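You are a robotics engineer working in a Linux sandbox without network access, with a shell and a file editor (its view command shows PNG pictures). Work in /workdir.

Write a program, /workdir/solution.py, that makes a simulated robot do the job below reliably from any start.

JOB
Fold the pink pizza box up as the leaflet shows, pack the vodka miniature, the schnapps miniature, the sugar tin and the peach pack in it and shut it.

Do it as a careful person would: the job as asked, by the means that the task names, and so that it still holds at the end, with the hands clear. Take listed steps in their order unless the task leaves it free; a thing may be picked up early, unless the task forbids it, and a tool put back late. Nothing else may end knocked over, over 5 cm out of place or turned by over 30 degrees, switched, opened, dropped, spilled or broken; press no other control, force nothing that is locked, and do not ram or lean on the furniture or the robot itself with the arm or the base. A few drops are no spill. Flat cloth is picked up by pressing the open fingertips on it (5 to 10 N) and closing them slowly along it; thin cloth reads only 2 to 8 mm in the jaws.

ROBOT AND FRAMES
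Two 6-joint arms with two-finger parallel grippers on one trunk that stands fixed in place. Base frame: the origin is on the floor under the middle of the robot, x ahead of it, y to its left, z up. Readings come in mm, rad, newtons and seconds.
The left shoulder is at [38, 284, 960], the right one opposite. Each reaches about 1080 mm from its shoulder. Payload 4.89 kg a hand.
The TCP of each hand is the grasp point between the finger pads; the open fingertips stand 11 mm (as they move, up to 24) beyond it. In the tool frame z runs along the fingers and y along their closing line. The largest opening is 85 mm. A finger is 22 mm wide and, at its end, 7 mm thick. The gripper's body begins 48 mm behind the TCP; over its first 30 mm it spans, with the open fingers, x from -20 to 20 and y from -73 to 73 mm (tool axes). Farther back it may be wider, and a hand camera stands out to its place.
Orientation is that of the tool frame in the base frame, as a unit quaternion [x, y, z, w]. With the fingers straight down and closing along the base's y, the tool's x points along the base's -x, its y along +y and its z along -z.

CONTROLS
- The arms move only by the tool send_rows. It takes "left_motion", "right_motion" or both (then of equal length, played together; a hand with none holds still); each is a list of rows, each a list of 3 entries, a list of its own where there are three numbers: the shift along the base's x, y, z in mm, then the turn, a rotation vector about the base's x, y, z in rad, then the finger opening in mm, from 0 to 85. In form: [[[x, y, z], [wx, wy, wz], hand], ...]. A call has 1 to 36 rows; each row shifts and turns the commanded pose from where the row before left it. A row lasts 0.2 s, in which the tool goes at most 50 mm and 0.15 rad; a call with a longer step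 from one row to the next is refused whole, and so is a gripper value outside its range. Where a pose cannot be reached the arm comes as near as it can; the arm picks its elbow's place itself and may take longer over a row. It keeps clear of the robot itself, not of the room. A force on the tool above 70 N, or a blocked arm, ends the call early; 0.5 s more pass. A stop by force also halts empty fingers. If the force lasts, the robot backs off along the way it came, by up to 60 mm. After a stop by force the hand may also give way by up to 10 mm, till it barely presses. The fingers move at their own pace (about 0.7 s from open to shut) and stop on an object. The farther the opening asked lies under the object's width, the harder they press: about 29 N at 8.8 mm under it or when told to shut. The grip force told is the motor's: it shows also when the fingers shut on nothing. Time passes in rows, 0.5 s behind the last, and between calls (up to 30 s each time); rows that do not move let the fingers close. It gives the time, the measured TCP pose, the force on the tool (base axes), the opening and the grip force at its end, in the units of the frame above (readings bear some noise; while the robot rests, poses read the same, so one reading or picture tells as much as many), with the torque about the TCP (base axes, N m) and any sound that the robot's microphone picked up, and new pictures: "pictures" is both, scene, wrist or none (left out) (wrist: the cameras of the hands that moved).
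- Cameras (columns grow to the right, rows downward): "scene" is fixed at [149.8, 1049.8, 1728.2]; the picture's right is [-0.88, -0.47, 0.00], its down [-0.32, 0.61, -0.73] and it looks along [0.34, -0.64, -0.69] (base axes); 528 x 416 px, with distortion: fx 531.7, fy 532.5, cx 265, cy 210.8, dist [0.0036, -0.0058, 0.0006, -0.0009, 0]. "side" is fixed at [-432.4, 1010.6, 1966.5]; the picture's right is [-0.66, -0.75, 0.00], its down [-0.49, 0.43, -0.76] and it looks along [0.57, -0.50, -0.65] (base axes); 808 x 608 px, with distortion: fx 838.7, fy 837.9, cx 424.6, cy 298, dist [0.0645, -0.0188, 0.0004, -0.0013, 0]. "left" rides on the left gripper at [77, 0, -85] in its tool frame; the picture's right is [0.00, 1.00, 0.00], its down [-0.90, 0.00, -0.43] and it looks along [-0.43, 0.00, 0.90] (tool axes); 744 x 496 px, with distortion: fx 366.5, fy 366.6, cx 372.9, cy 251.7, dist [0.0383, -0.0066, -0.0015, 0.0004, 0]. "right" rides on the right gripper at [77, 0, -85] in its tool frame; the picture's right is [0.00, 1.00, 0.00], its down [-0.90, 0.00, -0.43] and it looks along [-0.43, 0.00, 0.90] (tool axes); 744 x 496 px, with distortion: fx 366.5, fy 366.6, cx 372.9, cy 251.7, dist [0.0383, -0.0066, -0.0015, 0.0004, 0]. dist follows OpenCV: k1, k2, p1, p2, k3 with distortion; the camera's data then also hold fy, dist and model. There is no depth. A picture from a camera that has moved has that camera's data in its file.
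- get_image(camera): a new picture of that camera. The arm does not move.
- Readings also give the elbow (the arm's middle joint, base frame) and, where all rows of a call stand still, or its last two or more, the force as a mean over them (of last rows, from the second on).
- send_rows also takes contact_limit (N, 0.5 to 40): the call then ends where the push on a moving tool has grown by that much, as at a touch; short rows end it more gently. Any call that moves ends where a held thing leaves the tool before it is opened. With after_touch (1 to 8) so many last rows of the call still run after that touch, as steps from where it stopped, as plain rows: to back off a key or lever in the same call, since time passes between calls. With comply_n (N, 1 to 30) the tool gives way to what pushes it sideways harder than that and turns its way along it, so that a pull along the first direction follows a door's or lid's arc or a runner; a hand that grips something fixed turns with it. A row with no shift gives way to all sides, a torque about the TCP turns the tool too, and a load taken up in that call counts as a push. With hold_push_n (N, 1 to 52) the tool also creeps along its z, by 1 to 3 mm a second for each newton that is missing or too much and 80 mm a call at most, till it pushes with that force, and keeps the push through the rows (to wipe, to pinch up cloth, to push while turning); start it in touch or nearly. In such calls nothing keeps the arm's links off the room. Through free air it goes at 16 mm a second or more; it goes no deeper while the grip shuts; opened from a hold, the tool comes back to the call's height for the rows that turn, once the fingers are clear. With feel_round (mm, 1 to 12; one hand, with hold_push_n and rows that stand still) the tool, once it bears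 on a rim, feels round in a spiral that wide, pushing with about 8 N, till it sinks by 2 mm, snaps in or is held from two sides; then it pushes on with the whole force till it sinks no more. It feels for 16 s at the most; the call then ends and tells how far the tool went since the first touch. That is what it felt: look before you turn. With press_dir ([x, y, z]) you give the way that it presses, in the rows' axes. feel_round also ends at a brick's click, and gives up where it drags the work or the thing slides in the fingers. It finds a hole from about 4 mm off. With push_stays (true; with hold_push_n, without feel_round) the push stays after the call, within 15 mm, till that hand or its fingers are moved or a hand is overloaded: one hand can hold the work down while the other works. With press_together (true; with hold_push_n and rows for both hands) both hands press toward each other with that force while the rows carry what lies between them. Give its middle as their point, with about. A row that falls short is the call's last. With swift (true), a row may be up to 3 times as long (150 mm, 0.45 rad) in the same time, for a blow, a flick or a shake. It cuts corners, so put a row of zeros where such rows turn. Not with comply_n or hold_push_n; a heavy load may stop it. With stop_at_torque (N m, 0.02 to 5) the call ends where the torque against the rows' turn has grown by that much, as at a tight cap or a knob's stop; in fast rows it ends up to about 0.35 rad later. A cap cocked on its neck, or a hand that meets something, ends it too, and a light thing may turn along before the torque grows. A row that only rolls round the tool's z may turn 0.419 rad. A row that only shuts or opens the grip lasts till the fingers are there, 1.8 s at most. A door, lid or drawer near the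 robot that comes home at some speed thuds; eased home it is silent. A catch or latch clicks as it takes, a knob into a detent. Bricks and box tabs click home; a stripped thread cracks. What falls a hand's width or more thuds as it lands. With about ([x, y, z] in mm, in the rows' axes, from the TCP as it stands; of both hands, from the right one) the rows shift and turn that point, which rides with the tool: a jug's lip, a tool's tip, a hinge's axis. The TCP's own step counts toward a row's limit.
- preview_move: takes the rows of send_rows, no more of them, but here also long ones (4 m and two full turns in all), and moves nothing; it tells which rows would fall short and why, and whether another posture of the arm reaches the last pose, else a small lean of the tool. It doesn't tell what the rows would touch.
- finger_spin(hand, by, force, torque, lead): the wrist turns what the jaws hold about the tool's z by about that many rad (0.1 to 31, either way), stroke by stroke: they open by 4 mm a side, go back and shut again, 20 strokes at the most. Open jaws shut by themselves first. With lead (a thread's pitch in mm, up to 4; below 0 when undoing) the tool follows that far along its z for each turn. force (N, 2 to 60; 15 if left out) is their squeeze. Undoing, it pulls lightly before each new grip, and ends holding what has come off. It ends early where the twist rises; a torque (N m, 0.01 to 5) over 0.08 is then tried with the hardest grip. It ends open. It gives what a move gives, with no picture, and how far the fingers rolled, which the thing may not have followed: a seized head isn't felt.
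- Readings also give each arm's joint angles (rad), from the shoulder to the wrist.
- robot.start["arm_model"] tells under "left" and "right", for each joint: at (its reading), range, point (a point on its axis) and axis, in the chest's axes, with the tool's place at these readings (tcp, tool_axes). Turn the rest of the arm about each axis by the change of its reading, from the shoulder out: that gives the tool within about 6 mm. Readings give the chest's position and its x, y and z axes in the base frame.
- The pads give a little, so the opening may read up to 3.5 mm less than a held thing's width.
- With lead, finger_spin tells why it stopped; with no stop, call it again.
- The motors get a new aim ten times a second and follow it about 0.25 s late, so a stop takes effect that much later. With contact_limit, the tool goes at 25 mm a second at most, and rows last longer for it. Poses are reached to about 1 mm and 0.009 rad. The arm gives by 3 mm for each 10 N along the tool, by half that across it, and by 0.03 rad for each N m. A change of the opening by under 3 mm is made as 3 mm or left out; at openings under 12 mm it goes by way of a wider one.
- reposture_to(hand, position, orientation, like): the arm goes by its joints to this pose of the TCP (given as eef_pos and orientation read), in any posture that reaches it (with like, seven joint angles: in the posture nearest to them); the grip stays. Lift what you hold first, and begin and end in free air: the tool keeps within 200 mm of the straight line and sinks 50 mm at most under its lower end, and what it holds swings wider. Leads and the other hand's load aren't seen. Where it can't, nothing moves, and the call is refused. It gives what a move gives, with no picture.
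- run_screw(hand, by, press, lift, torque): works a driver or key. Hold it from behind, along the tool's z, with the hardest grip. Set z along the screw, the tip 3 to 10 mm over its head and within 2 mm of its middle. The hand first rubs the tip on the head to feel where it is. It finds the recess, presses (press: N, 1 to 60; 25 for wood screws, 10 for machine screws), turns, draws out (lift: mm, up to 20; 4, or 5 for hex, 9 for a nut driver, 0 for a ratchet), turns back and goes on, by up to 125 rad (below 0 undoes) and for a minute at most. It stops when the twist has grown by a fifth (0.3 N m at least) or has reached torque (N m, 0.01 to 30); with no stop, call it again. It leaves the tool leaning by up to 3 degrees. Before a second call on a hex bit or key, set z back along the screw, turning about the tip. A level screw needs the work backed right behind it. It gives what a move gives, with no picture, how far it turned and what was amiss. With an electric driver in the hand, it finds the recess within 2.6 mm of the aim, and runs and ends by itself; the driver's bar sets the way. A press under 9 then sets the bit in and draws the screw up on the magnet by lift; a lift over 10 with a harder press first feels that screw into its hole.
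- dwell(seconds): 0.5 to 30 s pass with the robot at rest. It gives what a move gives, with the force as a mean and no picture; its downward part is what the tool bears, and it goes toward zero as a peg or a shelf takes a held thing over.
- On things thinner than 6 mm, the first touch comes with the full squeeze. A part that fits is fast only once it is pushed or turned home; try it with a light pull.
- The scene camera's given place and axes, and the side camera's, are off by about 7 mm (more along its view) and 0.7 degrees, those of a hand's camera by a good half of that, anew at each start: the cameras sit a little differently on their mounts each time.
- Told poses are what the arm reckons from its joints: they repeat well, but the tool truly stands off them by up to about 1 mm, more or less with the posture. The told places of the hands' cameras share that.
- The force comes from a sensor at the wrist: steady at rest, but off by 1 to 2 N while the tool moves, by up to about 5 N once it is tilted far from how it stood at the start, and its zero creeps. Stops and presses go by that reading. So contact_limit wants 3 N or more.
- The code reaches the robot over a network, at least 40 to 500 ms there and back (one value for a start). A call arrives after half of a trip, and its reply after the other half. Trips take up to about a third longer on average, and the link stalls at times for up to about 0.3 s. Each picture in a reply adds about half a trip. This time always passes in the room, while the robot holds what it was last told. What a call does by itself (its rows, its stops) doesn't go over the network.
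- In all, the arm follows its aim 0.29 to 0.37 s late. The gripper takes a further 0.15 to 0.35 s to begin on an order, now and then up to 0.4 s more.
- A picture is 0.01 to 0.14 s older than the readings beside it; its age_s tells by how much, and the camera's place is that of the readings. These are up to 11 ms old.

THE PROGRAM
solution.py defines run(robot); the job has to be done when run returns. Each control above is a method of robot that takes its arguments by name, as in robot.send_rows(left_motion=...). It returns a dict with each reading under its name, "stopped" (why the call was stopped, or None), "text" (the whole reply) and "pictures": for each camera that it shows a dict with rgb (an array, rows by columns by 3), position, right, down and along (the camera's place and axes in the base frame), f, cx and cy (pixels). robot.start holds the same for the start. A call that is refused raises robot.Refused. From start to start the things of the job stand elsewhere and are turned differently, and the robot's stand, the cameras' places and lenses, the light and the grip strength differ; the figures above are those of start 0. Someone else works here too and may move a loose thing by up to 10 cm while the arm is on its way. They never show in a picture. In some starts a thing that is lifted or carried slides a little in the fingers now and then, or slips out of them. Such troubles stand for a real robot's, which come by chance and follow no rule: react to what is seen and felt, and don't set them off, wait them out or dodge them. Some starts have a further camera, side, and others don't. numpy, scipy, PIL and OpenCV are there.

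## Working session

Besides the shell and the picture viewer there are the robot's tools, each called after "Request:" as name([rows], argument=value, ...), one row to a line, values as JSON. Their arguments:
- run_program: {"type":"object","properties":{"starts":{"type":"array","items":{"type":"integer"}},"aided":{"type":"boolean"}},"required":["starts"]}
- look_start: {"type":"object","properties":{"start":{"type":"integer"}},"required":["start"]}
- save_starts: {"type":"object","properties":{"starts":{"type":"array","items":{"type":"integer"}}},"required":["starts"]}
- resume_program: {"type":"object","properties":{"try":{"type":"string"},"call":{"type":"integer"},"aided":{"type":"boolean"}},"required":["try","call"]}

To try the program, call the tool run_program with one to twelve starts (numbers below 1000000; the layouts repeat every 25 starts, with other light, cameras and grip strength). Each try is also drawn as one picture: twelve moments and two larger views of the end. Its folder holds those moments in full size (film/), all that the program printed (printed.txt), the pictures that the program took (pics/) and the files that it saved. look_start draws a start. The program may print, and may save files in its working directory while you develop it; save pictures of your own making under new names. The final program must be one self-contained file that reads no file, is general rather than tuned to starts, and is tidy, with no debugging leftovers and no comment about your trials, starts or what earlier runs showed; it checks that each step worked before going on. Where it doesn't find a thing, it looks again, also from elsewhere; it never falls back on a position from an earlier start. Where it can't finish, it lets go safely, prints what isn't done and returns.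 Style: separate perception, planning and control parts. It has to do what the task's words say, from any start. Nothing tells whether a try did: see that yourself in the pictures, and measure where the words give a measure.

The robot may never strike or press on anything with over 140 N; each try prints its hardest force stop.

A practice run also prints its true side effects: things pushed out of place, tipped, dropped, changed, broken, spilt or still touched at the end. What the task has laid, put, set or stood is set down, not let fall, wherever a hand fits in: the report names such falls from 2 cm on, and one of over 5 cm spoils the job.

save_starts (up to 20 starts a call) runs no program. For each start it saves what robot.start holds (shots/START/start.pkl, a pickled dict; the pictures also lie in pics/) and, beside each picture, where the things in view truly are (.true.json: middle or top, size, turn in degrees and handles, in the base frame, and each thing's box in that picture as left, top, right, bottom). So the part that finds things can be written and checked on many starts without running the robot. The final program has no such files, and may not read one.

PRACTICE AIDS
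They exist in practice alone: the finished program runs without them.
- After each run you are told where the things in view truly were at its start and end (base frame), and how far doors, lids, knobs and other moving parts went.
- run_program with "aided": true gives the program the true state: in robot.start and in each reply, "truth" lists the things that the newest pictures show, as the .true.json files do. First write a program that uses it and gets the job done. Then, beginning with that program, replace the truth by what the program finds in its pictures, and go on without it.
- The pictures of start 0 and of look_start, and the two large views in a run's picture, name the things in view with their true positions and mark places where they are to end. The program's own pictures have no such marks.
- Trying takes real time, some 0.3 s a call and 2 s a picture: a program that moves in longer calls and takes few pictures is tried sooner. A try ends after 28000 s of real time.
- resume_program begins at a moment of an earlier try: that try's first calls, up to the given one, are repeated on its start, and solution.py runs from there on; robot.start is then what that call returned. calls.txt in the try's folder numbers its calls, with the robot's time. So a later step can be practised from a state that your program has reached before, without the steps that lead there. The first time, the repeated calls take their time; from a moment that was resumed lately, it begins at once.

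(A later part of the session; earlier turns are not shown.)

```bash
cd /workdir && sed -n 1000,1511p solution.py | head -c 29000
```

```text
        aim = self.arms.present(hand)
        return self.box.local(self.arms.measured(hand, aim.opening).tcp + aim.point - aim.tcp())

    def touch_down(self, hand, aim, margin):
        """Lower the hand onto what should lie at the aim.  Tells how much higher that is."""
        self.travel(hand, [aim.shifted(UP * margin)])
        if not self.move(hand, [aim.shifted(-UP * (margin + 4))], step=2, contact_limit=3):
            raise Failure('the fingers found no surface under them')
        target = reachable(hand, aim.placed(self.box), self.arms.wall)
        return self.arms.present(hand, target.finger).point[2] - target.point[2]

    def view(self, camera):
        return View(camera, self.arms.picture(camera), self.mounts.get(camera, np.zeros(6)))

    def view_from(self, hand, aim):
        self.travel(hand, [aim])
        return self.view(hand)

    def look(self, hand, aim, changes=()):
        """Bring the box's place up to date and choose among the changed angles.  Tells the fitted angles."""
        view = self.view_from(hand, aim)
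        self.box = likeliest(self.box, view, changes)
        fitted = fit_box(self.box, view)
        self.box = replace(fitted, angles=self.box.angles)
        return fitted.angles

    def find_box(self, hand, aim, slack=0, elsewhere=()):
        """Look for the box from the aim, if need be from higher up or elsewhere.  A shift within slack is not believed."""
        for lookout in (*(aim.shifted(UP * rise) for rise in (0, 0, 60, 120, 120)), *elsewhere):
            view = self.view_from(hand, lookout)
            found = relocate(self.box, view)
            shift = np.linalg.norm(found.origin - self.box.origin)
            if agreement(found, view) > 0.5:
                if shift > slack:
                    self.box = replace(found, angles=self.box.angles)
                if shift < 12:
                    return
        raise Failure('the box was not found')

    def box_seen_in_place(self):
        """Whether the scene camera, which an arm may block, shows the box where it is believed to be."""
        view = self.view('scene')
        found = relocate(self.box, view)
        return agreement(found, view) > 0.4 and np.linalg.norm(found.origin - self.box.origin) < 10

    def hold(self, hand, aim, force, way_in=(), slack=0):
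        """Press the box onto the table with shut fingers, without dragging it, and leave the hand there."""
        resting = touching(aim, -UP)
        way = [*way_in, resting.shifted(UP * 2)]
        above = way[0].shifted(UP * CLEAR)
        self.find_box(hand, above, slack, [Aim(UP * 260, aim.spin)] * 2)
        self.travel(hand, [above, *way])
        free = self.arms.force(hand)
        self.arms.press(hand, [], -UP, force, rest=7, push_stays=True)
        drag = (self.arms.force(hand) - free) * vec(1, 1)
        self.arms.press(hand, [self.arms.present(hand).shifted(drag / 3.5)], -UP, force, rest=3, push_stays=True)
        if not -12 < self.fingertips(hand)[2] - resting.point[2] < 4:
            raise Failure(f'the {hand} hand does not rest on the box')

    def park(self, hand):
        """Set down what the hand holds, draw it back and take it out of the way."""
        arms = self.arms
        if arms.holds(hand):
            arms.move(hand, [arms.present(hand).at_height(self.table)], step=4, contact_limit=4)
            arms.grip(hand, min(WIDE, arms.width(hand) + 15))
        unloaded = arms.present(hand).shifted(UP * max(arms.force(hand)[2], 0) / 2)
        parked = Aim(PARKING[hand] + UP * (self.table + 200), np.clip(unloaded.spin, 90, 330), WIDE)
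        if np.linalg.norm(parked.point - unloaded.point) > 10:
            arms.travel(hand, [unloaded, unloaded.backed(100), parked])

    def clear_hands(self):
        """Park both hands, the one that holds the box last."""
        for hand in sorted(HANDS, key=lambda hand: self.arms.force(hand)[2]):
            self.park(hand)


# ======================================================================================
# The job
# ======================================================================================

def spot_blank(bench):
    """Find the wall and the flat blank roughly, from where the hands are or else from elsewhere.  Tells the views."""
    for aim in (None, *OVERVIEWS):
        if aim:
            bench.park('right')
            bench.arms.travel('left', [aim])
        views = [bench.view(camera) for camera in ('scene', *HANDS)]
        bench.arms.wall = find_wall(views, WORK_AREA[2])
        blank, _ = calibrate(search_box(Box(WORK_AREA, 0), views, 400, range(-180, 180, 3)), views, 30)
        if max(agreement(blank, view) for view in views) > 0.3:
            bench.box = blank
            return views
    raise Failure('the blank is not in sight')


def survey(bench):
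    """Measure the blank's place, the table's height and the wall, and learn how the cameras sit on their mounts."""
    first_views, close_views = spot_blank(bench), []
    for hand, other in (HANDS[::-1], HANDS):
        bench.park(other)
        close_views += [bench.view_from(hand, aim) for aim in SURVEY[hand]]
    floor = Aim(UP * CARD, 180)
    bench.travel('left', [floor.at_height(CLEAR)])
    bench.box.origin[2] += bench.touch_down('left', floor, 25)
    bench.park('left')
    views = [*first_views, *close_views, bench.view('scene')]
    bench.box, mounts = calibrate(bench.box, views, 0.3)
    if min(agreement(bench.box, view) for view in close_views) < 0.4:
        raise Failure('the views of the blank do not agree')
    bench.mounts = mounts
    bench.arms.wall = find_wall(views, bench.table)


def catch_edge(bench, hand, crease, first):
    """Drag a panel's free edge up from the table by friction: once to bend it, again to get under it."""
    bench.find_box(hand, crease.aim(0, -5).at_height(CLEAR))
    crease = crease.within_reach(hand, bench.box, bench.arms.wall)
    rise = bench.touch_down(hand, crease.aim(0, -5), 5)
    crease = crease.moved(UP * (rise - 0.5))
    if rise < -1:       # the outer finger hangs beyond the table's edge, and the inner one has touched the card
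        crease = crease.clear_of_table(bench.box, bench.arms.wall)
        bench.move(hand, [crease.aim(0, -5).shifted(UP * 3)], step=8)
    inward = -heading(crease.outward)
    low = crease.aim(0, 1).shifted(-UP)
    bench.move(hand, [crease.aim(0, -4).shifted(-2 * UP), low.shifted(-UP)], step=2)
    bench.press(hand, [low] * 5 + crease.arc(8, (first / 8, first), 1), inward, 18)
    bench.move(hand, [crease.aim(first / 2, -7), crease.aim(0, -6).shifted(-UP), low], step=6)
    bench.press(hand, [crease.aim(0, 1)] * 3 + crease.arc(6, (5, 30), 1), inward, 18)
    return crease


def fold_panel(bench, hand, panel, crease, top, seconds, wanted):
    """Fold a panel over to top and keep it there for some seconds, so that it springs back to about wanted."""
    if bench.box.fold(panel) < 60:
        crease = catch_edge(bench, hand, crease, 34)
    else:
        bench.travel(hand, [crease.aim(40, 8).at_height(CLEAR)])
    bench.move(hand, crease.arc(8, (40, 75), (8, 11)) + crease.arc(12, (76, 88), 11, (81, 24)), step=8, rest=2)
    bench.move(hand, crease.arc(6, (95, top), 11, 24), step=8, rest=2)
    if seconds:
        bench.arms.wait(seconds)
    bench.move(hand, crease.arc(5, (120, 65), 11, 24) + [crease.aim(65, 11, 24).at_height(CLEAR)], step=20)
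    ears = {name: -25 for name, child in PANELS.items() if child.parent == panel}
    bench.box = bench.box.folded({panel: wanted, **ears})
    above = Aim(crease.point - 55 * heading(crease.outward) + UP * CLEAR, crease.spin, 24)
    choices = [{panel: angle} for angle in (0, 10, 20, *range(55, 116, 10))]
    if bench.look(hand, above, choices)[panel] < wanted - 12:       # from there, flat and half raised look alike
        angle = bench.look(hand, crease.aim(0, -5).at_height(CLEAR), choices)[panel]
        raise Failure(f'the {panel} stands at {angle:.0f} degrees')


def fold_side(bench, side):
    sign, outward, hand = (1, 0, 'left') if side == 'right' else (-1, 180, 'right')
    bench.hold(side, holder(bench.box, side, vec(10 - 60 * sign, 0), outward + 180, 22), 40)
    fold_panel(bench, hand, f'{side} side', Crease(vec(sign * 101.5, 0), outward, 49, outward + 90), 160, 7.5, 90)


def fold_ear(bench, side, end):
    """Swing an ear in past its place.

    A back ear has to stay square, or the back wall jams under it.  A front ear's fold
    pulls the side outward, which is then set upright again.
    """
    ear, sign, row = f'{side} {end} ear', 1 if side == 'right' else -1, 1 if end == 'back' else -1
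    if end == 'back':
        hand, spin = 'left', 90 if side == 'right' else 135
        bench.hold('right', holder(bench.box, 'right', vec(0, -37), 270, 22), 30)
    elif side == 'right':
        hand, spin = 'left', 90
        bench.hold('right', holder(bench.box, 'right', vec(-50, 0), 180, 22), 30)
    else:
        hand, spin = 'right', 180
        bench.hold('left', Aim(vec(0, 45, CARD), 90, pitch=25), 30)
    sweep = ear_sweep(sign, row, spin, np.linspace(-45, 145 if end == 'front' else 157, 16))
    back = ear_sweep(sign, row, spin, np.linspace(125, 60, 4))
    bench.look(hand, sweep[0].at_height(CLEAR))
    bench.travel(hand, sweep[:1])
    bench.move(hand, sweep, step=12, rest=1)
    bench.arms.wait(7)
    bench.move(hand, back + [back[-1].at_height(CLEAR)], step=30)
    if end == 'front':
        upright = touching(Aim(vec(sign * 101, -70, 40), spin, pitch=5), vec(-sign, 0))
        beside = upright.shifted(vec(19 * sign, 0))
        bench.move(hand, [beside.at_height(70), beside])
        bench.move(hand, [upright, beside], step=6)
        bench.move(hand, [beside.at_height(CLEAR)])
    bench.box = bench.box.folded({ear: 83 if end == 'front' else 92})
    angles = bench.look(hand, Aim(vec(sign * 60, row * 90, 130), spin), [{ear: angle} for angle in range(-40, 41, 10)])
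    if angles[ear] < 50:
        raise Failure(f'the {ear} did not fold')


def see_front(bench, aim=FRONT_LOOKOUT):
    angles = bench.look('right', aim, PART_FOLDED)
    bench.box = bench.box.folded({name: angles[name] for name in FRONT})


def lift_front(bench):
    """Lift the front wall by its far edge, which bends it at its top as well."""
    wall = Crease(vec(0, -91.5), 270, 103.5, 180)
    catch_edge(bench, 'right', Crease(vec(0, -141), 270, 54, 180), 50)
    bench.move('right', wall.arc(3, (22, 32), 15) + wall.arc(5, (38, 62), (17, 23)), step=9)
    bench.move('right', wall.arc(8, (64, 80), (23, 25), (81, 48)), step=12, rest=5)
    bench.move('right', wall.arc(4, (70, 35), (20, 0), 48), step=20)
    bench.box = bench.box.folded(LIFTED)
    see_front(bench, wall.aim(55, 20, 20).at_height(130))
    if bench.box.fold(*FRONT) < 38:
        raise Failure('the front wall did not come up')


def let_go_of_front(bench, opening):
    bench.arms.grip('right', opening)
    bench.travel('right', [Aim(vec(0, -88, 75), 180, opening)], step=20)
    see_front(bench)


def roll_down(bench):
    """Roll the inner wall down over the ears, till the two walls are between the jaws."""
    bend = bench.box.fold('wall top', 'inner wall')
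    way, astride = (FROM_BEHIND, []) if bend > 75 else (over_the_top(bend), ASTRIDE)
    bench.travel('right', [way[0].at_height(130), way[0]])
    bench.box = bench.box.folded(BENT_OVER)
    bench.move('right', way, step=6, rest=4)
    bench.move('right', astride, step=3, rest=2)
    if bench.move('right', DOWN_THE_INSIDE, step=2, rest=4, contact_limit=25) or bench.arms.width('right') > 27:
        let_go_of_front(bench, 48)
        raise Failure('the inner wall did not go down')


def pinch_front(bench):
    """Pinch the inner wall to the front wall, so that the tabs come over their slots and stay there."""
    bench.move('right', [Aim(vec(0, -85, 19), 180)], rest=4)
    for pull in (8, 16, 24, 32):        # weak jaws need the arm's help to drag the tabs over the floor
        bench.press('right', [], vec(0, -0.9, 0.436), pull, rest=6)
        if bench.arms.width('right') < 11 or bench.fingertips('right')[1] < -100:
            break
    bench.press('right', [], vec(0, -0.9, 0.436), 2, rest=6)
    bench.box = bench.box.folded(ROLLED_IN)
    let_go_of_front(bench, 30)
    if bench.box.fold('front wall') < 80:
        raise Failure('the inner wall sprang back')


def press_tabs_home(bench):
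    on_top = Aim(vec(0, -86, 56), 180)
    bench.travel('right', [on_top.at_height(80)])
    bench.travel('right', [on_top], step=8)
    for force in (24, 32, 40, 50):
        bench.press('right', [], -UP, force, rest=10)
        if bench.arms.clicks >= 2:
            bench.box = bench.box.folded(ROLLED_IN)
            return
        if bench.fingertips('right')[2] < 42:
            break
    let_go_of_front(bench, 0)
    raise Failure('the tabs did not click')


def lock_front(bench):
    bench.hold('left', Aim(vec(0, 45, CARD), 90, pitch=25), 40)
    if bench.box.fold(*FRONT) < 38:
        lift_front(bench)
    if bench.box.fold('front wall') < 80:
        roll_down(bench)
    else:
        bench.travel('right', [Aim(vec(0, -85, height), 180, 48) for height in (CLEAR, 19)])
    pinch_front(bench)
    press_tabs_home(bench)


def make_room(bench):
    """Draw the box forward over the place that its front wall has left, till both arms have room at the lid."""
    shift = vec(0, -np.clip(560 - bench.box.local(SHOULDERS['left'])[1], 0, 95))
    if shift[1] >= -10:
        return
    wall, lookout = Aim(vec(0, -88, 28), 180, 36), Aim(vec(0, -30, 170), 180, 36)
    bench.find_box('right', lookout)
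    bench.travel('right', [wall.at_height(70), wall])
    bench.arms.grip('right', 0)
    if not bench.arms.holds('right'):
        raise Failure('the jaws missed the front wall')
    bench.move('right', [wall.shifted(shift).opened(0)], step=10)
    bench.arms.grip('right', wall.opening)
    goal = bench.box.place(shift)
    bench.box = replace(bench.box, origin=goal)
    bench.travel('right', [wall.at_height(70)])
    bench.find_box('right', lookout)
    if np.linalg.norm(bench.box.origin - goal) > 25:
        raise Failure('the box did not come along')


def measure_lid(bench):
    """Find the box from the side.  Tells how far its lid has swung up from the table."""
    changes = [lid_angles(swing, set_in_lid) for swing, set_in_lid in product(range(0, 181, 6), (0, 15, 30, 45))]
    for rise in (0, 0, 60):
        view = bench.view_from('right', LID_LOOKOUT.shifted(UP * rise))
        places = bench.box, replace(relocate(bench.box, view), angles=bench.box.angles)
        found = max((fit_box(likeliest(box, view, changes), view) for box in places), key=lambda box: agreement(box, view))
        if agreement(found, view) > 0.5:
            lid = {name: found.angles[name] for name in ('back wall', 'lid')}
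            bench.box = replace(found, angles={**bench.box.angles, **lid})
            return sum(lid.values())
    raise Failure('the lid was not made out')


def lift_far_edge(bench):
    """Bend the flap just enough for a finger to get under it."""
    bench.hold('right', holder(bench.box, 'right', vec(0, 175), 270, 22), 40)
    crease = catch_edge(bench, 'left', FLAP_CREASE, 34)
    bench.move('left', [crease.aim(40, 8)] * 3 + [crease.aim(20, -8), crease.aim(20, -8).at_height(CLEAR)], step=15)
    bench.box = bench.box.folded({'back wall': 0, 'lid': 0, 'flap': 22})
    bench.arms.travel('right', [bench.arms.present('right').shifted(UP * (CLEAR + 20))])


def raise_back_wall(bench):
    """Lift the lid and push it on till the back wall stands at the ears.  It springs part of the way back."""
    lift_far_edge(bench)
    bench.hold('right', Aim(vec(0, -29, CARD), 270, pitch=32), 25)
    beside = behind_flap(0).shifted(vec(0, 16))
    bench.find_box('left', FLAP_CREASE.aim(0, -5).at_height(CLEAR))
    bench.travel('left', [beside.shifted(UP * 30), beside])
    bench.move('left', [behind_flap(swing) for swing in range(0, 116, 5)], step=12, rest=5)
    bench.move('left', [behind_flap(swing) for swing in range(105, 34, -10)])
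    bench.box = bench.box.folded({'back wall': 33, 'lid': 6})
    bench.clear_hands()
    if measure_lid(bench) < 28:
        raise Failure('the lid did not come up')


def fold_on_lid(bench, hand, holding, panel, *fold):
    """Fold a panel of the lid while the other hand holds the lid flat."""
    other, = set(HANDS) - {hand}
    bench.hold(other, holding, 40, onto_lid(holding))
    way_out = bench.placed(onto_lid(holding)[::-1])
    bench.box = bench.box.folded(LID_HELD)
    try:
        fold_panel(bench, hand, panel, *fold)
    finally:
        bench.box = bench.box.folded(LID_LET_GO)
        bench.park(hand)
        bench.arms.travel(other, way_out)


def fold_wing(bench, side):
    sign, outward, hand = (1, 0, 'left') if side == 'right' else (-1, 180, 'right')
    holding = holder(bench.box, side, vec(-2.5 - 52.5 * sign, 225), outward + 180, 27)
    fold_on_lid(bench, hand, holding, f'{side} wing', Crease(vec(sign * 97, 225), outward, 41, 90), 165, 7.5, 96)


def fold_flap(bench):
    """The flap is left short of square: its spring against the front wall keeps the lid shut."""
    fold_on_lid(bench, 'left', holder(bench.box, 'right', vec(0, 175), 270, 22), 'flap', FLAP_CREASE, 135, 0, 68)


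def see_things(bench, aim):
    """Look at the goods that are still to be packed, from an aim of the base frame."""
    bench.arms.travel('right', [aim])
    seen = find_things(bench.view('right'), bench.table, [bench.box.place(place) for place in bench.packed.values()])
    bench.things.update(seen)
    return seen


def locate(bench, name):
    for aim in lookouts(bench.box, bench.arms.wall):
        if name in see_things(bench, aim):
            return bench.things[name]
    raise Failure(f'the {name} was not found')


def slide(bench, thing, top, shift):
    """Draw a thing over the table with the shut fingers on its top."""
    arms = bench.arms
    arms.travel('right', [top.shifted(UP * 80), top.shifted(UP * 8)])
    arms.move('right', [top.shifted(-UP * 5)], step=2, contact_limit=3)
    arms.press('right', [], -UP, 6, rest=4)
    arms.press('right', [arms.present('right').shifted(shift)], -UP, 6, step=8)
    arms.travel('right', [arms.present('right').shifted(UP * 80)])
    bench.things[thing.name] = replace(thing, origin=thing.origin + shift)


def approach(bench, name):
    """Come over the thing, till a last look shows it where the hand expects it.  Tells the aims to take and put it."""
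    thing, settled = bench.things.get(name) or locate(bench, name), False
    for _ in range(10):
        scene = bench.box, bench.arms.wall, obstacles_for(thing, bench.box, bench.things)
        transfer = best_transfer(thing, *scene)
        if settled and transfer:
            return transfer
        if settled:
            slide(bench, thing, *best_slide(thing, *scene))
            bench.find_box('right', BOX_LOOKOUT)
            thing, settled = bench.things[name], False
            continue
        above = transfer[0].shifted(UP * 60) if transfer else Aim(thing.origin + vec(-60, 20, 130), 190, WIDE, pitch=15)
        seen = see_things(bench, above).get(name) or locate(bench, name)
        thing, settled = seen, np.linalg.norm(seen.origin - thing.origin) < 10
    raise Failure(f'the hand did not get at the {name}')


def pick_up(bench, name, take, opening):
    arms = bench.arms
    arms.travel('right', [take.shifted(UP * 60), take.shifted(UP * 25)])
    if arms.move('right', [take], step=5, contact_limit=8):
        raise Failure(f'the fingers met something at the {name}')
    arms.grip('right', opening, rest=3)
    if not arms.holds('right') or arms.width('right') > GOODS[name].width + 3:
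        raise Failure(f'the jaws missed the {name}')
    del bench.things[name]
    arms.move('right', [take.opened(opening).shifted(UP * 60)], step=20)
    if not arms.holds('right'):
        raise Failure(f'the {name} slipped out')


def put_down(bench, name, put):
    """Lower the held thing near the box's side till it bears on the floor, move it clear of the lid's wing, and let go."""
    arms = bench.arms
    beside = put.shifted(vec(5 * np.sign(put.point[0]), 0))
    above = beside.shifted(UP * 60)
    for limit in (4, 8, 12):
        arms.travel('right', carrying(arms.present('right').at_height(bench.table + above.point[2]),
                                      above.placed(bench.box), arms.wall))
        if limit > 4 or not bench.box_seen_in_place():
            bench.find_box('right', above.at(BOX_LOOKOUT.point), slack=8)
            bench.travel('right', [above])
        touched = arms.holds('right') and bench.move('right', [beside.shifted(-UP * 8)], step=4, contact_limit=limit)
        if not touched or not arms.holds('right'):
            raise Failure(f'the {name} slipped out')
        height = bench.fingertips('right')[2]
        if height < put.point[2] + 10:
            bench.move('right', [put.at_height(height + 1)], step=2)
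            arms.grip('right', GOODS[name].width + 6, rest=3)
            arms.travel('right', [arms.present('right').shifted(UP * 100)], step=20)
            return
    raise Failure(f'the {name} does not go into its place')


def pack(bench, name):
    bench.find_box('right', BOX_LOOKOUT)
    take, put = approach(bench, name)
    pick_up(bench, name, take, put.opening)
    put_down(bench, name, put)
    bench.find_box('right', BOX_LOOKOUT)
    bench.things[name] = Thing(bench.box.place(GOODS[name].slot), bench.box.yaw, name)
    see_things(bench, BOX_LOOKOUT.placed(bench.box))
    if not bench.box.contains(bench.things[name].origin):
        raise Failure(f'the {name} lies outside the box')
    bench.packed[name] = bench.box.local(bench.things[name].origin)


def shut_lid(bench):
    """Swing the lid over, tuck the flap in behind the front wall with the other finger, and press the lid down."""
    swing = measure_lid(bench)
    if swing >= SHUT:
        return
    set_in_lid = np.clip(bench.box.angles['lid'] - lid_angles(swing)['lid'], 0, 45)
    way = [behind_lid(angle, set_in_lid) for angle in np.linspace(np.clip(swing - 6, 15, 150), 158, 26)]
    bench.hold('right', Aim(vec(-90, -96, 51), 270).leaning(35, 228), 15, slack=10)
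    bench.travel('left', [way[0].backed(100).at_height(280), way[0].backed(100)])
    bench.move('left', way, step=15)
    tuck = [way[-1].opened(81)] + [tucking(160, fold) for fold in (66, 76, 86, 96, 106, 116)]
    bench.move('left', [aim for aim in tuck for _ in range(4)])       # slowly, since the jaws lag behind the arm
    bench.move('left', [tucking(angle, 116) for angle in (163, 166, 169.5)], step=3, rest=2)
    bench.move('left', [tucking(169.5, fold) for fold in (106, 96, 86, 76) for _ in range(4)])
    bench.move('left', [behind_lid(angle).opened(75) for angle in (170, 174, 178, 181)], step=4, rest=8)
    bench.travel('left', [behind_lid(170).opened(75)], step=8)
    bench.box = bench.box.folded({'back wall': 88, 'lid': 92})
    bench.clear_hands()
    swing = measure_lid(bench)
    if swing < SHUT:
        raise Failure(f'the lid stands open by {180 - swing:.0f} degrees')


STEPS = [
    ('find the blank', survey),
    ('fold the left side', fold_side, 'left'),
    ('fold the right side', fold_side, 'right'),
    ('fold the right front ear', fold_ear, 'right', 'front'),
    ('fold the left front ear', fold_ear, 'left', 'front'),
    ('lock the front wall', lock_front),
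    ('make room for the lid', make_room),
    ('fold the right back ear', fold_ear, 'right', 'back'),
    ('fold the left back ear', fold_ear, 'left', 'back'),
    ('raise the back wall', raise_back_wall),
    ('fold the right wing', fold_wing, 'right'),
    ('fold the left wing', fold_wing, 'left'),
    ('fold the flap', fold_flap),
    *((f'pack the {name}', pack, name) for name in GOODS),
    ('shut the lid', shut_lid),
]


def carry_out(bench, title, step, *arguments):
    """Try a step a few times; the hands are clear of the work after each try.  Tells whether it worked."""
    for _ in range(6):
        try:
            try:
                step(bench, *arguments)
                return True
            finally:
                bench.clear_hands()
        except (Failure, bench.arms.robot.Refused) as trouble:
            print(f'Trying to {title}: {trouble}.')
    return False


def run(robot):
    bench = Bench(robot)
    for number, step in enumerate(STEPS):
        if not carry_out(bench, *step):
            print('Not done:', ', '.join(title for title, *_ in STEPS[number:]) + '.')
            return
    print('The box is folded, packed and shut.')
```

Request:
run_program(starts=[300,301,302,303,304,305,306,307,308,309,310,311])

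```text
start 300: the program ran to its end; ended at 936 s after 382 calls; force stops 0; side effects: none; picture: runs/070_start300/film.png
truly, at the start (base frame, mm): pink pizza box middle [626.0, 184.0, 741.0], turned 46.0 degrees; vodka miniature middle [709.0, -117.0, 750.0], turned 136.0 degrees; pink pizza box inside top [625.0, 185.0, 743.0], turned 46.0 degrees; schnapps miniature middle [769.0, -263.0, 750.0], turned 128.0 degrees; sugar tin middle [922.0, -61.0, 750.0], turned -158.0 degrees; peach pack middle [816.0, -144.0, 750.0], turned 95.0 degrees; pink pizza box right side middle [715.0, 274.0, 741.0], turned to 0.0 degrees (shut 90.0, open 0.0); pink pizza box right back ear middle [632.0, 355.0, 741.0], turned to 0.0 degrees (shut 90.0, open 0.0); pink pizza box back wall middle [543.0, 265.0, 741.0], turned to -0.0 degrees (shut 90.0, open 0.0); pink pizza box right front ear middle [798.0, 191.0, 741.0], turned to -0.0 degrees (shut 90.0, open 0.0); pink pizza box front wall middle [709.0, 102.0, 741.0], turned to -0.0 degrees (shut 90.0, open 0.0); leaflet middle [906.0, 353.0, 873.0], turned -60.0 degrees; pink pizza box wall top middle [729.0, 83.0, 741.0], turned to -0.0 degrees (shut 90.0, open 0.0); pink pizza box left side middle [538.0, 94.0, 741.0], turned to 0.0 degrees (shut 90.0, open 0.0); pink pizza box right lid wing middle [543.0, 428.0, 741.0], turned to 0.0 degrees (shut 90.0, open 0.0); pink pizza box inner wall middle [749.0, 64.0, 741.0], turned to 0.0 degrees (shut 90.0, open 0.0)
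truly, at the end (base frame, mm): pink pizza box middle [622.0, 182.0, 741.0], turned 46.0 degrees; vodka miniature middle [570.0, 185.0, 753.0], turned 136.0 degrees; pink pizza box inside top [621.0, 183.0, 743.0], turned 46.0 degrees; schnapps miniature middle [614.0, 138.0, 753.0], turned 137.0 degrees; sugar tin middle [622.0, 247.0, 753.0], turned -112.0 degrees; peach pack middle [677.0, 202.0, 753.0], turned 136.0 degrees; pink pizza box left side middle [552.0, 109.0, 766.0], turned to 89.9 degrees (shut 90.0, open 0.0); pink pizza box left lid wing middle [553.0, 116.0, 770.0], turned to 94.0 degrees (shut 90.0, open 0.0); pink pizza box left front ear middle [635.0, 69.0, 766.0], turned to 89.6 degrees (shut 90.0, open 0.0); pink pizza box left back ear middle [507.0, 191.0, 766.0], turned to 89.4 degrees (shut 90.0, open 0.0); pink pizza box wall top middle [686.0, 121.0, 791.0], turned to 90.3 degrees (shut 90.0, open 0.0); pink pizza box lid flap middle [680.0, 126.0, 767.0], turned to 86.2 degrees (shut 90.0, open 0.0); pink pizza box inner wall middle [683.0, 123.0, 766.0], turned to 88.9 degrees (shut 90.0, open 0.0); pink pizza box front wall middle [688.0, 118.0, 766.0], turned to 89.4 degrees (shut 90.0, open 0.0); pink pizza box lid middle [617.0, 187.0, 789.0], turned to 93.5 degrees (shut 90.0, open 0.0); pink pizza box right back ear middle [610.0, 297.0, 766.0], turned to 89.4 degrees (shut 90.0, open 0.0)
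truly, parts that move: pink pizza box right side turns from 90 (shut) to 0 (open) degrees: 0 at the start, 0 to 149.9 on the way, 89.8 at the end; pink pizza box right back ear turns from 90 (shut) to 0 (open) degrees: 0 at the start, -41.2 to 153.8 on the way, 89.4 at the end; pink pizza box back wall turns from 90 (shut) to 0 (open) degrees: -0 at the start, -0 to 90.5 on the way, 87.5 at the end; pink pizza box right front ear turns from 90 (shut) to 0 (open) degrees: -0 at the start, -41.2 to 139.5 on the way, 89.6 at the end; pink pizza box front wall turns from 90 (shut) to 0 (open) degrees: -0 at the start, -0 to 90.7 on the way, 89.4 at the end; pink pizza box wall top turns from 90 (shut) to 0 (open) degrees: -0 at the start, -0 to 96.2 on the way, 90.3 at the end; pink pizza box left side turns from 90 (shut) to 0 (open) degrees: 0 at the start, 0 to 151.8 on the way, 89.9 at the end; pink pizza box right lid wing turns from 90 (shut) to 0 (open) degrees: 0 at the start, 0 to 160.3 on the way, 94.4 at the end
The box is folded, packed and shut.

start 301: the program ran to its end; ended at 999 s after 392 calls; force stops 0; side effects: none; picture: runs/070_start301/film.png
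truly, at the start (base frame, mm): pink pizza box middle [648.0, 249.0, 741.0], turned 32.0 degrees; vodka miniature middle [822.0, -150.0, 750.0], turned -161.0 degrees; pink pizza box inside top [647.0, 250.0, 743.0], turned 32.0 degrees; schnapps miniature middle [714.0, -136.0, 750.0], turned 91.0 degrees; sugar tin middle [822.0, -13.0, 750.0], turned -41.0 degrees; peach pack middle [994.0, 17.0, 750.0], turned -37.0 degrees; pink pizza box left side middle [540.0, 183.0, 741.0], turned to 0.0 degrees (shut 90.0, open 0.0); pink pizza box left back ear middle [480.0, 281.0, 741.0], turned to 0.0 degrees (shut 90.0, open 0.0); pink pizza box back wall middle [587.0, 348.0, 741.0], turned to -0.0 degrees (shut 90.0, open 0.0); pink pizza box left front ear middle [602.0, 83.0, 741.0], turned to -0.0 degrees (shut 90.0, open 0.0); pink pizza box front wall middle [709.0, 150.0, 741.0], turned to -0.0 degrees (shut 90.0, open 0.0); pink pizza box wall top middle [723.0, 126.0, 741.0], turned to -0.0 degrees (shut 90.0, open 0.0); pink pizza box right side middle [755.0, 315.0, 741.0], turned to 0.0 degrees (shut 90.0, open 0.0); pink pizza box inner wall middle [738.0, 103.0, 741.0], turned to 0.0 degrees (shut 90.0, open 0.0); pink pizza box left lid wing middle [428.0, 384.0, 741.0], turned to 0.0 degrees (shut 90.0, open 0.0); pink pizza box lid middle [529.0, 442.0, 741.0], turned to 0.0 degrees (shut 90.0, open 0.0)
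truly, at the end (base frame, mm): pink pizza box middle [689.0, 167.0, 741.0], turned 33.0 degrees; vodka miniature middle [638.0, 182.0, 753.0], turned -57.0 degrees; pink pizza box inside top [688.0, 169.0, 743.0], turned 33.0 degrees; schnapps miniature middle [670.0, 127.0, 753.0], turned 123.0 degrees; sugar tin middle [704.0, 230.0, 753.0], turned -16.0 degrees; peach pack middle [742.0, 172.0, 753.0], turned -57.0 degrees; pink pizza box left side middle [603.0, 112.0, 766.0], turned to 89.8 degrees (shut 90.0, open 0.0); pink pizza box left lid wing middle [606.0, 119.0, 770.0], turned to 93.8 degrees (shut 90.0, open 0.0); pink pizza box left front ear middle [676.0, 54.0, 766.0], turned to 89.6 degrees (shut 90.0, open 0.0); pink pizza box left back ear middle [579.0, 202.0, 766.0], turned to 89.4 degrees (shut 90.0, open 0.0); pink pizza box wall top middle [737.0, 93.0, 791.0], turned to 88.0 degrees (shut 90.0, open 0.0); pink pizza box front wall middle [738.0, 90.0, 766.0], turned to 89.4 degrees (shut 90.0, open 0.0); pink pizza box inner wall middle [735.0, 96.0, 767.0], turned to 91.1 degrees (shut 90.0, open 0.0); pink pizza box lid flap middle [732.0, 100.0, 767.0], turned to 86.1 degrees (shut 90.0, open 0.0); pink pizza box lid middle [685.0, 173.0, 789.0], turned to 93.6 degrees (shut 90.0, open 0.0)
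truly, parts that move: pink pizza box left side turns from 90 (shut) to 0 (open) degrees: 0 at the start, 0 to 148.4 on the way, 89.8 at the end; pink pizza box left back ear turns from 90 (shut) to 0 (open) degrees: 0 at the start, -35.2 to 153.6 on the way, 89.4 at the end; pink pizza box back wall turns from 90 (shut) to 0 (open) degrees: -0 at the start, -0.1 to 90.5 on the way, 87.5 at the end; pink pizza box left front ear turns from 90 (shut) to 0 (open) degrees: -0 at the start, -35.2 to 139.4 on the way, 89.6 at the end; pink pizza box front wall turns from 90 (shut) to 0 (open) degrees: -0 at the start, -0 to 91 on the way, 89.4 at the end; pink pizza box wall top turns from 90 (shut) to 0 (open) degrees: -0 at the start, -0 to 96.5 on the way, 88 at the end; pink pizza box right side turns from 90 (shut) to 0 (open) degrees: 0 at the start, 0 to 148.3 on the way, 89.8 at the end; pink pizza box inner wall turns from 90 (shut) to 0 (open) degrees: 0 at the start, 0 to 109.6 on the way, 91.1 at the end
The box is folded, packed and shut.

start 302: the program ran to its end; ended at 1063 s after 395 calls; force stops 0; side effects: none; picture: runs/070_start302/film.png
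truly, at the start (base frame, mm): pink pizza box middle [730.0, 126.0, 741.0], turned 23.0 degrees; vodka miniature middle [959.0, -20.0, 750.0], turned 129.0 degrees; pink pizza box inside top [729.0, 127.0, 743.0], turned 23.0 degrees; schnapps miniature middle [770.0, -223.0, 750.0], turned 35.0 degrees; sugar tin middle [981.0, -220.0, 750.0], turned -5.0 degrees; peach pack middle [878.0, -170.0, 750.0], turned 7.0 degrees; pink pizza box left back ear middle [569.0, 183.0, 741.0], turned to 0.0 degrees (shut 90.0, open 0.0); pink pizza box back wall middle [685.0, 233.0, 741.0], turned to -0.0 degrees (shut 90.0, open 0.0); pink pizza box left side middle [614.0, 77.0, 741.0], turned to 0.0 degrees (shut 90.0, open 0.0); pink pizza box left front ear middle [660.0, -32.0, 741.0], turned to -0.0 degrees (shut 90.0, open 0.0); pink pizza box left lid wing middle [533.0, 293.0, 741.0], turned to 0.0 degrees (shut 90.0, open 0.0); pink pizza box lid middle [641.0, 335.0, 741.0], turned to 0.0 degrees (shut 90.0, open 0.0); pink pizza box inner wall middle [797.0, -32.0, 741.0], turned to 0.0 degrees (shut 90.0, open 0.0); pink pizza box right back ear middle [801.0, 282.0, 741.0], turned to 0.0 degrees (shut 90.0, open 0.0); pink pizza box wall top middle [786.0, -7.0, 741.0], turned to -0.0 degrees (shut 90.0, open 0.0); pink pizza box front wall middle [775.0, 19.0, 741.0], turned to -0.0 degrees (shut 90.0, open 0.0)
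truly, at the end (base frame, mm): pink pizza box middle [737.0, 95.0, 741.0], turned 22.0 degrees; vodka miniature middle [689.0, 115.0, 753.0], turned 114.0 degrees; pink pizza box inside top [736.0, 97.0, 743.0], turned 22.0 degrees; schnapps miniature middle [713.0, 57.0, 753.0], turned 113.0 degrees; sugar tin middle [762.0, 151.0, 753.0], turned 61.0 degrees; peach pack middle [794.0, 90.0, 753.0], turned -67.0 degrees; pink pizza box left side middle [643.0, 57.0, 766.0], turned to 89.9 degrees (shut 90.0, open 0.0); pink pizza box left lid wing middle [647.0, 63.0, 770.0], turned to 93.6 degrees (shut 90.0, open 0.0); pink pizza box left front ear middle [704.0, -14.0, 766.0], turned to 89.6 degrees (shut 90.0, open 0.0); pink pizza box left back ear middle [635.0, 149.0, 766.0], turned to 89.4 degrees (shut 90.0, open 0.0); pink pizza box wall top middle [771.0, 14.0, 791.0], turned to 89.0 degrees (shut 90.0, open 0.0); pink pizza box front wall middle [772.0, 11.0, 766.0], turned to 89.4 degrees (shut 90.0, open 0.0); pink pizza box lid flap middle [767.0, 21.0, 767.0], turned to 86.2 degrees (shut 90.0, open 0.0); pink pizza box inner wall middle [769.0, 17.0, 767.0], turned to 90.2 degrees (shut 90.0, open 0.0); pink pizza box lid middle [734.0, 102.0, 789.0], turned to 93.5 degrees (shut 90.0, open 0.0)
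truly, parts that move: pink pizza box left back ear turns from 90 (shut) to 0 (open) degrees: 0 at the start, -39.8 to 155.5 on the way, 89.4 at the end; pink pizza box back wall turns from 90 (shut) to 0 (open) degrees: -0 at the start, -0.1 to 90.5 on the way, 87.5 at the end; pink pizza box left side turns from 90 (shut) to 0 (open) degrees: 0 at the start, 0 to 149.5 on the way, 89.9 at the end; pink pizza box left front ear turns from 90 (shut) to 0 (open) degrees: -0 at the start, -39.9 to 140.6 on the way, 89.6 at the end; pink pizza box left lid wing turns from 90 (shut) to 0 (open) degrees: 0 at the start, 0 to 158.8 on the way, 93.6 at the end; pink pizza box lid turns from 90 (shut) to 0 (open) degrees: 0 at the start, 0 to 93.5 on the way, 93.5 at the end; pink pizza box inner wall turns from 90 (shut) to 0 (open) degrees: 0 at the start, 0 to 110 on the way, 90.2 at the end; pink pizza box right back ear turns from 90 (shut) to 0 (open) degrees: 0 at the start, -27.9 to 153.2 on the way, 90.1 at the end
Trying to lock the front wall: the inner wall did not go down.
The box is folded, packed and shut.

start 303: the program ran to its end; ended at 1049 s after 399 calls; force stops 0; side effects: none; picture: runs/070_start303/film.png
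truly, at the start (base frame, mm): pink pizza box middle [616.0, 260.0, 741.0], turned 14.0 degrees; vodka miniature middle [694.0, 15.0, 750.0], turned 110.0 degrees; pink pizza box inside top [616.0, 262.0, 743.0], turned 14.0 degrees; schnapps miniature middle [704.0, -95.0, 750.0], turned 27.0 degrees; sugar tin middle [859.0, 165.0, 750.0], turned -83.0 degrees; peach pack middle [834.0, 72.0, 750.0], turned 1.0 degrees; leaflet middle [842.0, 523.0, 873.0], turned -60.0 degrees; pink pizza box right lid wing middle [671.0, 512.0, 741.0], turned to 0.0 degrees (shut 90.0, open 0.0); pink pizza box right back ear middle [709.0, 403.0, 741.0], turned to 0.0 degrees (shut 90.0, open 0.0); pink pizza box lid middle [559.0, 480.0, 741.0], turned to 0.0 degrees (shut 90.0, open 0.0); pink pizza box back wall middle [587.0, 373.0, 741.0], turned to -0.0 degrees (shut 90.0, open 0.0); pink pizza box lid flap middle [532.0, 583.0, 741.0], turned to 0.0 degrees (shut 90.0, open 0.0); pink pizza box right side middle [738.0, 291.0, 741.0], turned to 0.0 degrees (shut 90.0, open 0.0); pink pizza box left lid wing middle [446.0, 454.0, 741.0], turned to 0.0 degrees (shut 90.0, open 0.0); pink pizza box left back ear middle [465.0, 340.0, 741.0], turned to 0.0 degrees (shut 90.0, open 0.0); pink pizza box left front ear middle [523.0, 115.0, 741.0], turned to -0.0 degrees (shut 90.0, open 0.0)
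truly, at the end (base frame, mm): pink pizza box middle [634.0, 171.0, 741.0], turned 16.0 degrees; vodka miniature middle [590.0, 193.0, 753.0], turned 106.0 degrees; pink pizza box inside top [634.0, 172.0, 743.0], turned 16.0 degrees; sugar tin middle [666.0, 223.0, 753.0], turned -74.0 degrees; peach pack middle [692.0, 159.0, 753.0], turned -74.0 degrees; pink pizza box left front ear middle [589.0, 66.0, 766.0], turned to 89.6 degrees (shut 90.0, open 0.0); pink pizza box left side middle [537.0, 143.0, 766.0], turned to 90.0 degrees (shut 90.0, open 0.0); pink pizza box left lid wing middle [541.0, 149.0, 770.0], turned to 93.5 degrees (shut 90.0, open 0.0); pink pizza box wall top middle [658.0, 85.0, 791.0], turned to 89.0 degrees (shut 90.0, open 0.0); pink pizza box front wall middle [659.0, 82.0, 766.0], turned to 89.4 degrees (shut 90.0, open 0.0); pink pizza box inner wall middle [657.0, 89.0, 767.0], turned to 90.1 degrees (shut 90.0, open 0.0); pink pizza box lid flap middle [656.0, 93.0, 768.0], turned to 86.3 degrees (shut 90.0, open 0.0); pink pizza box lid middle [632.0, 177.0, 789.0], turned to 93.4 degrees (shut 90.0, open 0.0); pink pizza box right front ear middle [728.0, 105.0, 766.0], turned to 89.6 degrees (shut 90.0, open 0.0); pink pizza box left back ear middle [539.0, 236.0, 766.0], turned to 89.4 degrees (shut 90.0, open 0.0)
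truly, parts that move: pink pizza box right lid wing turns from 90 (shut) to 0 (open) degrees: 0 at the start, 0 to 159.8 on the way, 94.2 at the end; pink pizza box right back ear turns from 90 (shut) to 0 (open) degrees: 0 at the start, -39.1 to 154.8 on the way, 89.4 at the end; pink pizza box lid turns from 90 (shut) to 0 (open) degrees: 0 at the start, 0 to 93.4 on the way, 93.4 at the end; pink pizza box back wall turns from 90 (shut) to 0 (open) degrees: -0 at the start, -0 to 90.5 on the way, 87.5 at the end; pink pizza box lid flap turns from 90 (shut) to 0 (open) degrees: 0 at the start, 0 to 127.6 on the way, 86.3 at the end; pink pizza box right side turns from 90 (shut) to 0 (open) degrees: 0 at the start, 0 to 149.4 on the way, 89.9 at the end; pink pizza box left lid wing turns from 90 (shut) to 0 (open) degrees: 0 at the start, 0 to 158.6 on the way, 93.5 at the end; pink pizza box left back ear turns from 90 (shut) to 0 (open) degrees: 0 at the start, -32 to 153.3 on the way, 89.4 at the end
The box is folded, packed and shut.

start 304: the program ran to its end; ended at 1004 s after 406 calls; force stops 0; side effects: none; picture: runs/070_start304/film.png
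truly, at the start (base frame, mm): pink pizza box middle [688.0, 213.0, 741.0], turned 34.0 degrees; vodka miniature middle [664.0, -105.0, 750.0], turned -68.0 degrees; pink pizza box inside top [687.0, 214.0, 743.0], turned 34.0 degrees; schnapps miniature middle [828.0, -61.0, 750.0], turned 24.0 degrees; sugar tin middle [963.0, 99.0, 750.0], turned 118.0 degrees; peach pack middle [924.0, -113.0, 750.0], turned 81.0 degrees; pink pizza box back wall middle [622.0, 309.0, 741.0], turned to -0.0 degrees (shut 90.0, open 0.0); pink pizza box left back ear middle [518.0, 238.0, 741.0], turned to 0.0 degrees (shut 90.0, open 0.0); pink pizza box left side middle [583.0, 142.0, 741.0], turned to 0.0 degrees (shut 90.0, open 0.0); pink pizza box lid middle [560.0, 401.0, 741.0], turned to 0.0 degrees (shut 90.0, open 0.0); pink pizza box right back ear middle [727.0, 379.0, 741.0], turned to 0.0 degrees (shut 90.0, open 0.0); pink pizza box left lid wing middle [462.0, 339.0, 741.0], turned to 0.0 degrees (shut 90.0, open 0.0); pink pizza box right side middle [792.0, 283.0, 741.0], turned to 0.0 degrees (shut 90.0, open 0.0); pink pizza box front wall middle [753.0, 116.0, 741.0], turned to -0.0 degrees (shut 90.0, open 0.0); pink pizza box right lid wing middle [655.0, 469.0, 741.0], turned to 0.0 degrees (shut 90.0, open 0.0); pink pizza box left front ear middle [649.0, 45.0, 741.0], turned to -0.0 degrees (shut 90.0, open 0.0)
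truly, at the end (base frame, mm): pink pizza box middle [705.0, 181.0, 741.0], turned 35.0 degrees; vodka miniature middle [655.0, 192.0, 753.0], turned -54.0 degrees; pink pizza box inside top [704.0, 182.0, 743.0], turned 35.0 degrees; schnapps miniature middle [690.0, 138.0, 753.0], turned -55.0 degrees; sugar tin middle [718.0, 243.0, 753.0], turned 154.0 degrees; peach pack middle [760.0, 187.0, 753.0], turned 125.0 degrees; pink pizza box left side middle [621.0, 123.0, 766.0], turned to 89.8 degrees (shut 90.0, open 0.0); pink pizza box left lid wing middle [624.0, 129.0, 770.0], turned to 94.6 degrees (shut 90.0, open 0.0); pink pizza box left front ear middle [696.0, 67.0, 766.0], turned to 89.6 degrees (shut 90.0, open 0.0); pink pizza box left back ear middle [593.0, 211.0, 766.0], turned to 89.4 degrees (shut 90.0, open 0.0)
truly, parts that move: pink pizza box back wall turns from 90 (shut) to 0 (open) degrees: -0 at the start, -0.2 to 90.5 on the way, 87.5 at the end; pink pizza box left back ear turns from 90 (shut) to 0 (open) degrees: 0 at the start, -41.6 to 156.9 on the way, 89.4 at the end; pink pizza box left side turns from 90 (shut) to 0 (open) degrees: 0 at the start, 0 to 150 on the way, 89.8 at the end; pink pizza box lid turns from 90 (shut) to 0 (open) degrees: 0 at the start, -0.1 to 93.4 on the way, 93.4 at the end; pink pizza box right back ear turns from 90 (shut) to 0 (open) degrees: 0 at the start, -31.8 to 151.5 on the way, 89 at the end; pink pizza box left lid wing turns from 90 (shut) to 0 (open) degrees: 0 at the start, 0 to 160.3 on the way, 94.6 at the end; pink pizza box right side turns from 90 (shut) to 0 (open) degrees: 0 at the start, 0 to 147.7 on the way, 89.9 at the end; pink pizza box front wall turns from 90 (shut) to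 0 (open) degrees: -0 at the start, -0 to 91 on the way, 89.4 at the end
The box is folded, packed and shut.

start 305: the program ran to its end; ended at 987 s after 387 calls; force stops 0; side effects: none; picture: runs/070_start305/film.png
truly, at the start (base frame, mm): pink pizza box middle [694.0, 212.0, 741.0], turned 42.0 degrees; vodka miniature middle [822.0, -75.0, 750.0], turned -87.0 degrees; pink pizza box inside top [693.0, 213.0, 743.0], turned 42.0 degrees; schnapps miniature middle [709.0, -156.0, 750.0], turned 26.0 degrees; sugar tin middle [851.0, -245.0, 750.0], turned 39.0 degrees; peach pack middle [961.0, -42.0, 750.0], turned -61.0 degrees; pink pizza box left back ear middle [523.0, 214.0, 741.0], turned to 0.0 degrees (shut 90.0, open 0.0); pink pizza box back wall middle [616.0, 298.0, 741.0], turned to -0.0 degrees (shut 90.0, open 0.0); pink pizza box left side middle [600.0, 128.0, 741.0], turned to 0.0 degrees (shut 90.0, open 0.0); pink pizza box left lid wing middle [454.0, 306.0, 741.0], turned to 0.0 degrees (shut 90.0, open 0.0); pink pizza box lid middle [542.0, 381.0, 741.0], turned to 0.0 degrees (shut 90.0, open 0.0); pink pizza box left front ear middle [678.0, 40.0, 741.0], turned to -0.0 degrees (shut 90.0, open 0.0); pink pizza box front wall middle [771.0, 125.0, 741.0], turned to -0.0 degrees (shut 90.0, open 0.0); pink pizza box right back ear middle [711.0, 382.0, 741.0], turned to 0.0 degrees (shut 90.0, open 0.0); pink pizza box right side middle [788.0, 296.0, 741.0], turned to 0.0 degrees (shut 90.0, open 0.0); pink pizza box wall top middle [790.0, 104.0, 741.0], turned to -0.0 degrees (shut 90.0, open 0.0)
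truly, at the end (base frame, mm): pink pizza box middle [689.0, 208.0, 741.0], turned 42.0 degrees; vodka miniature middle [636.0, 214.0, 753.0], turned -48.0 degrees; pink pizza box inside top [688.0, 210.0, 743.0], turned 42.0 degrees; schnapps miniature middle [677.0, 163.0, 753.0], turned -48.0 degrees; sugar tin middle [692.0, 271.0, 753.0], turned 130.0 degrees; peach pack middle [738.0, 223.0, 753.0], turned -48.0 degrees; pink pizza box left side middle [614.0, 141.0, 766.0], turned to 90.2 degrees (shut 90.0, open 0.0); pink pizza box left lid wing middle [615.0, 148.0, 770.0], turned to 94.8 degrees (shut 90.0, open 0.0); pink pizza box left front ear middle [694.0, 94.0, 766.0], turned to 89.6 degrees (shut 90.0, open 0.0); pink pizza box left back ear middle [575.0, 225.0, 766.0], turned to 89.4 degrees (shut 90.0, open 0.0)
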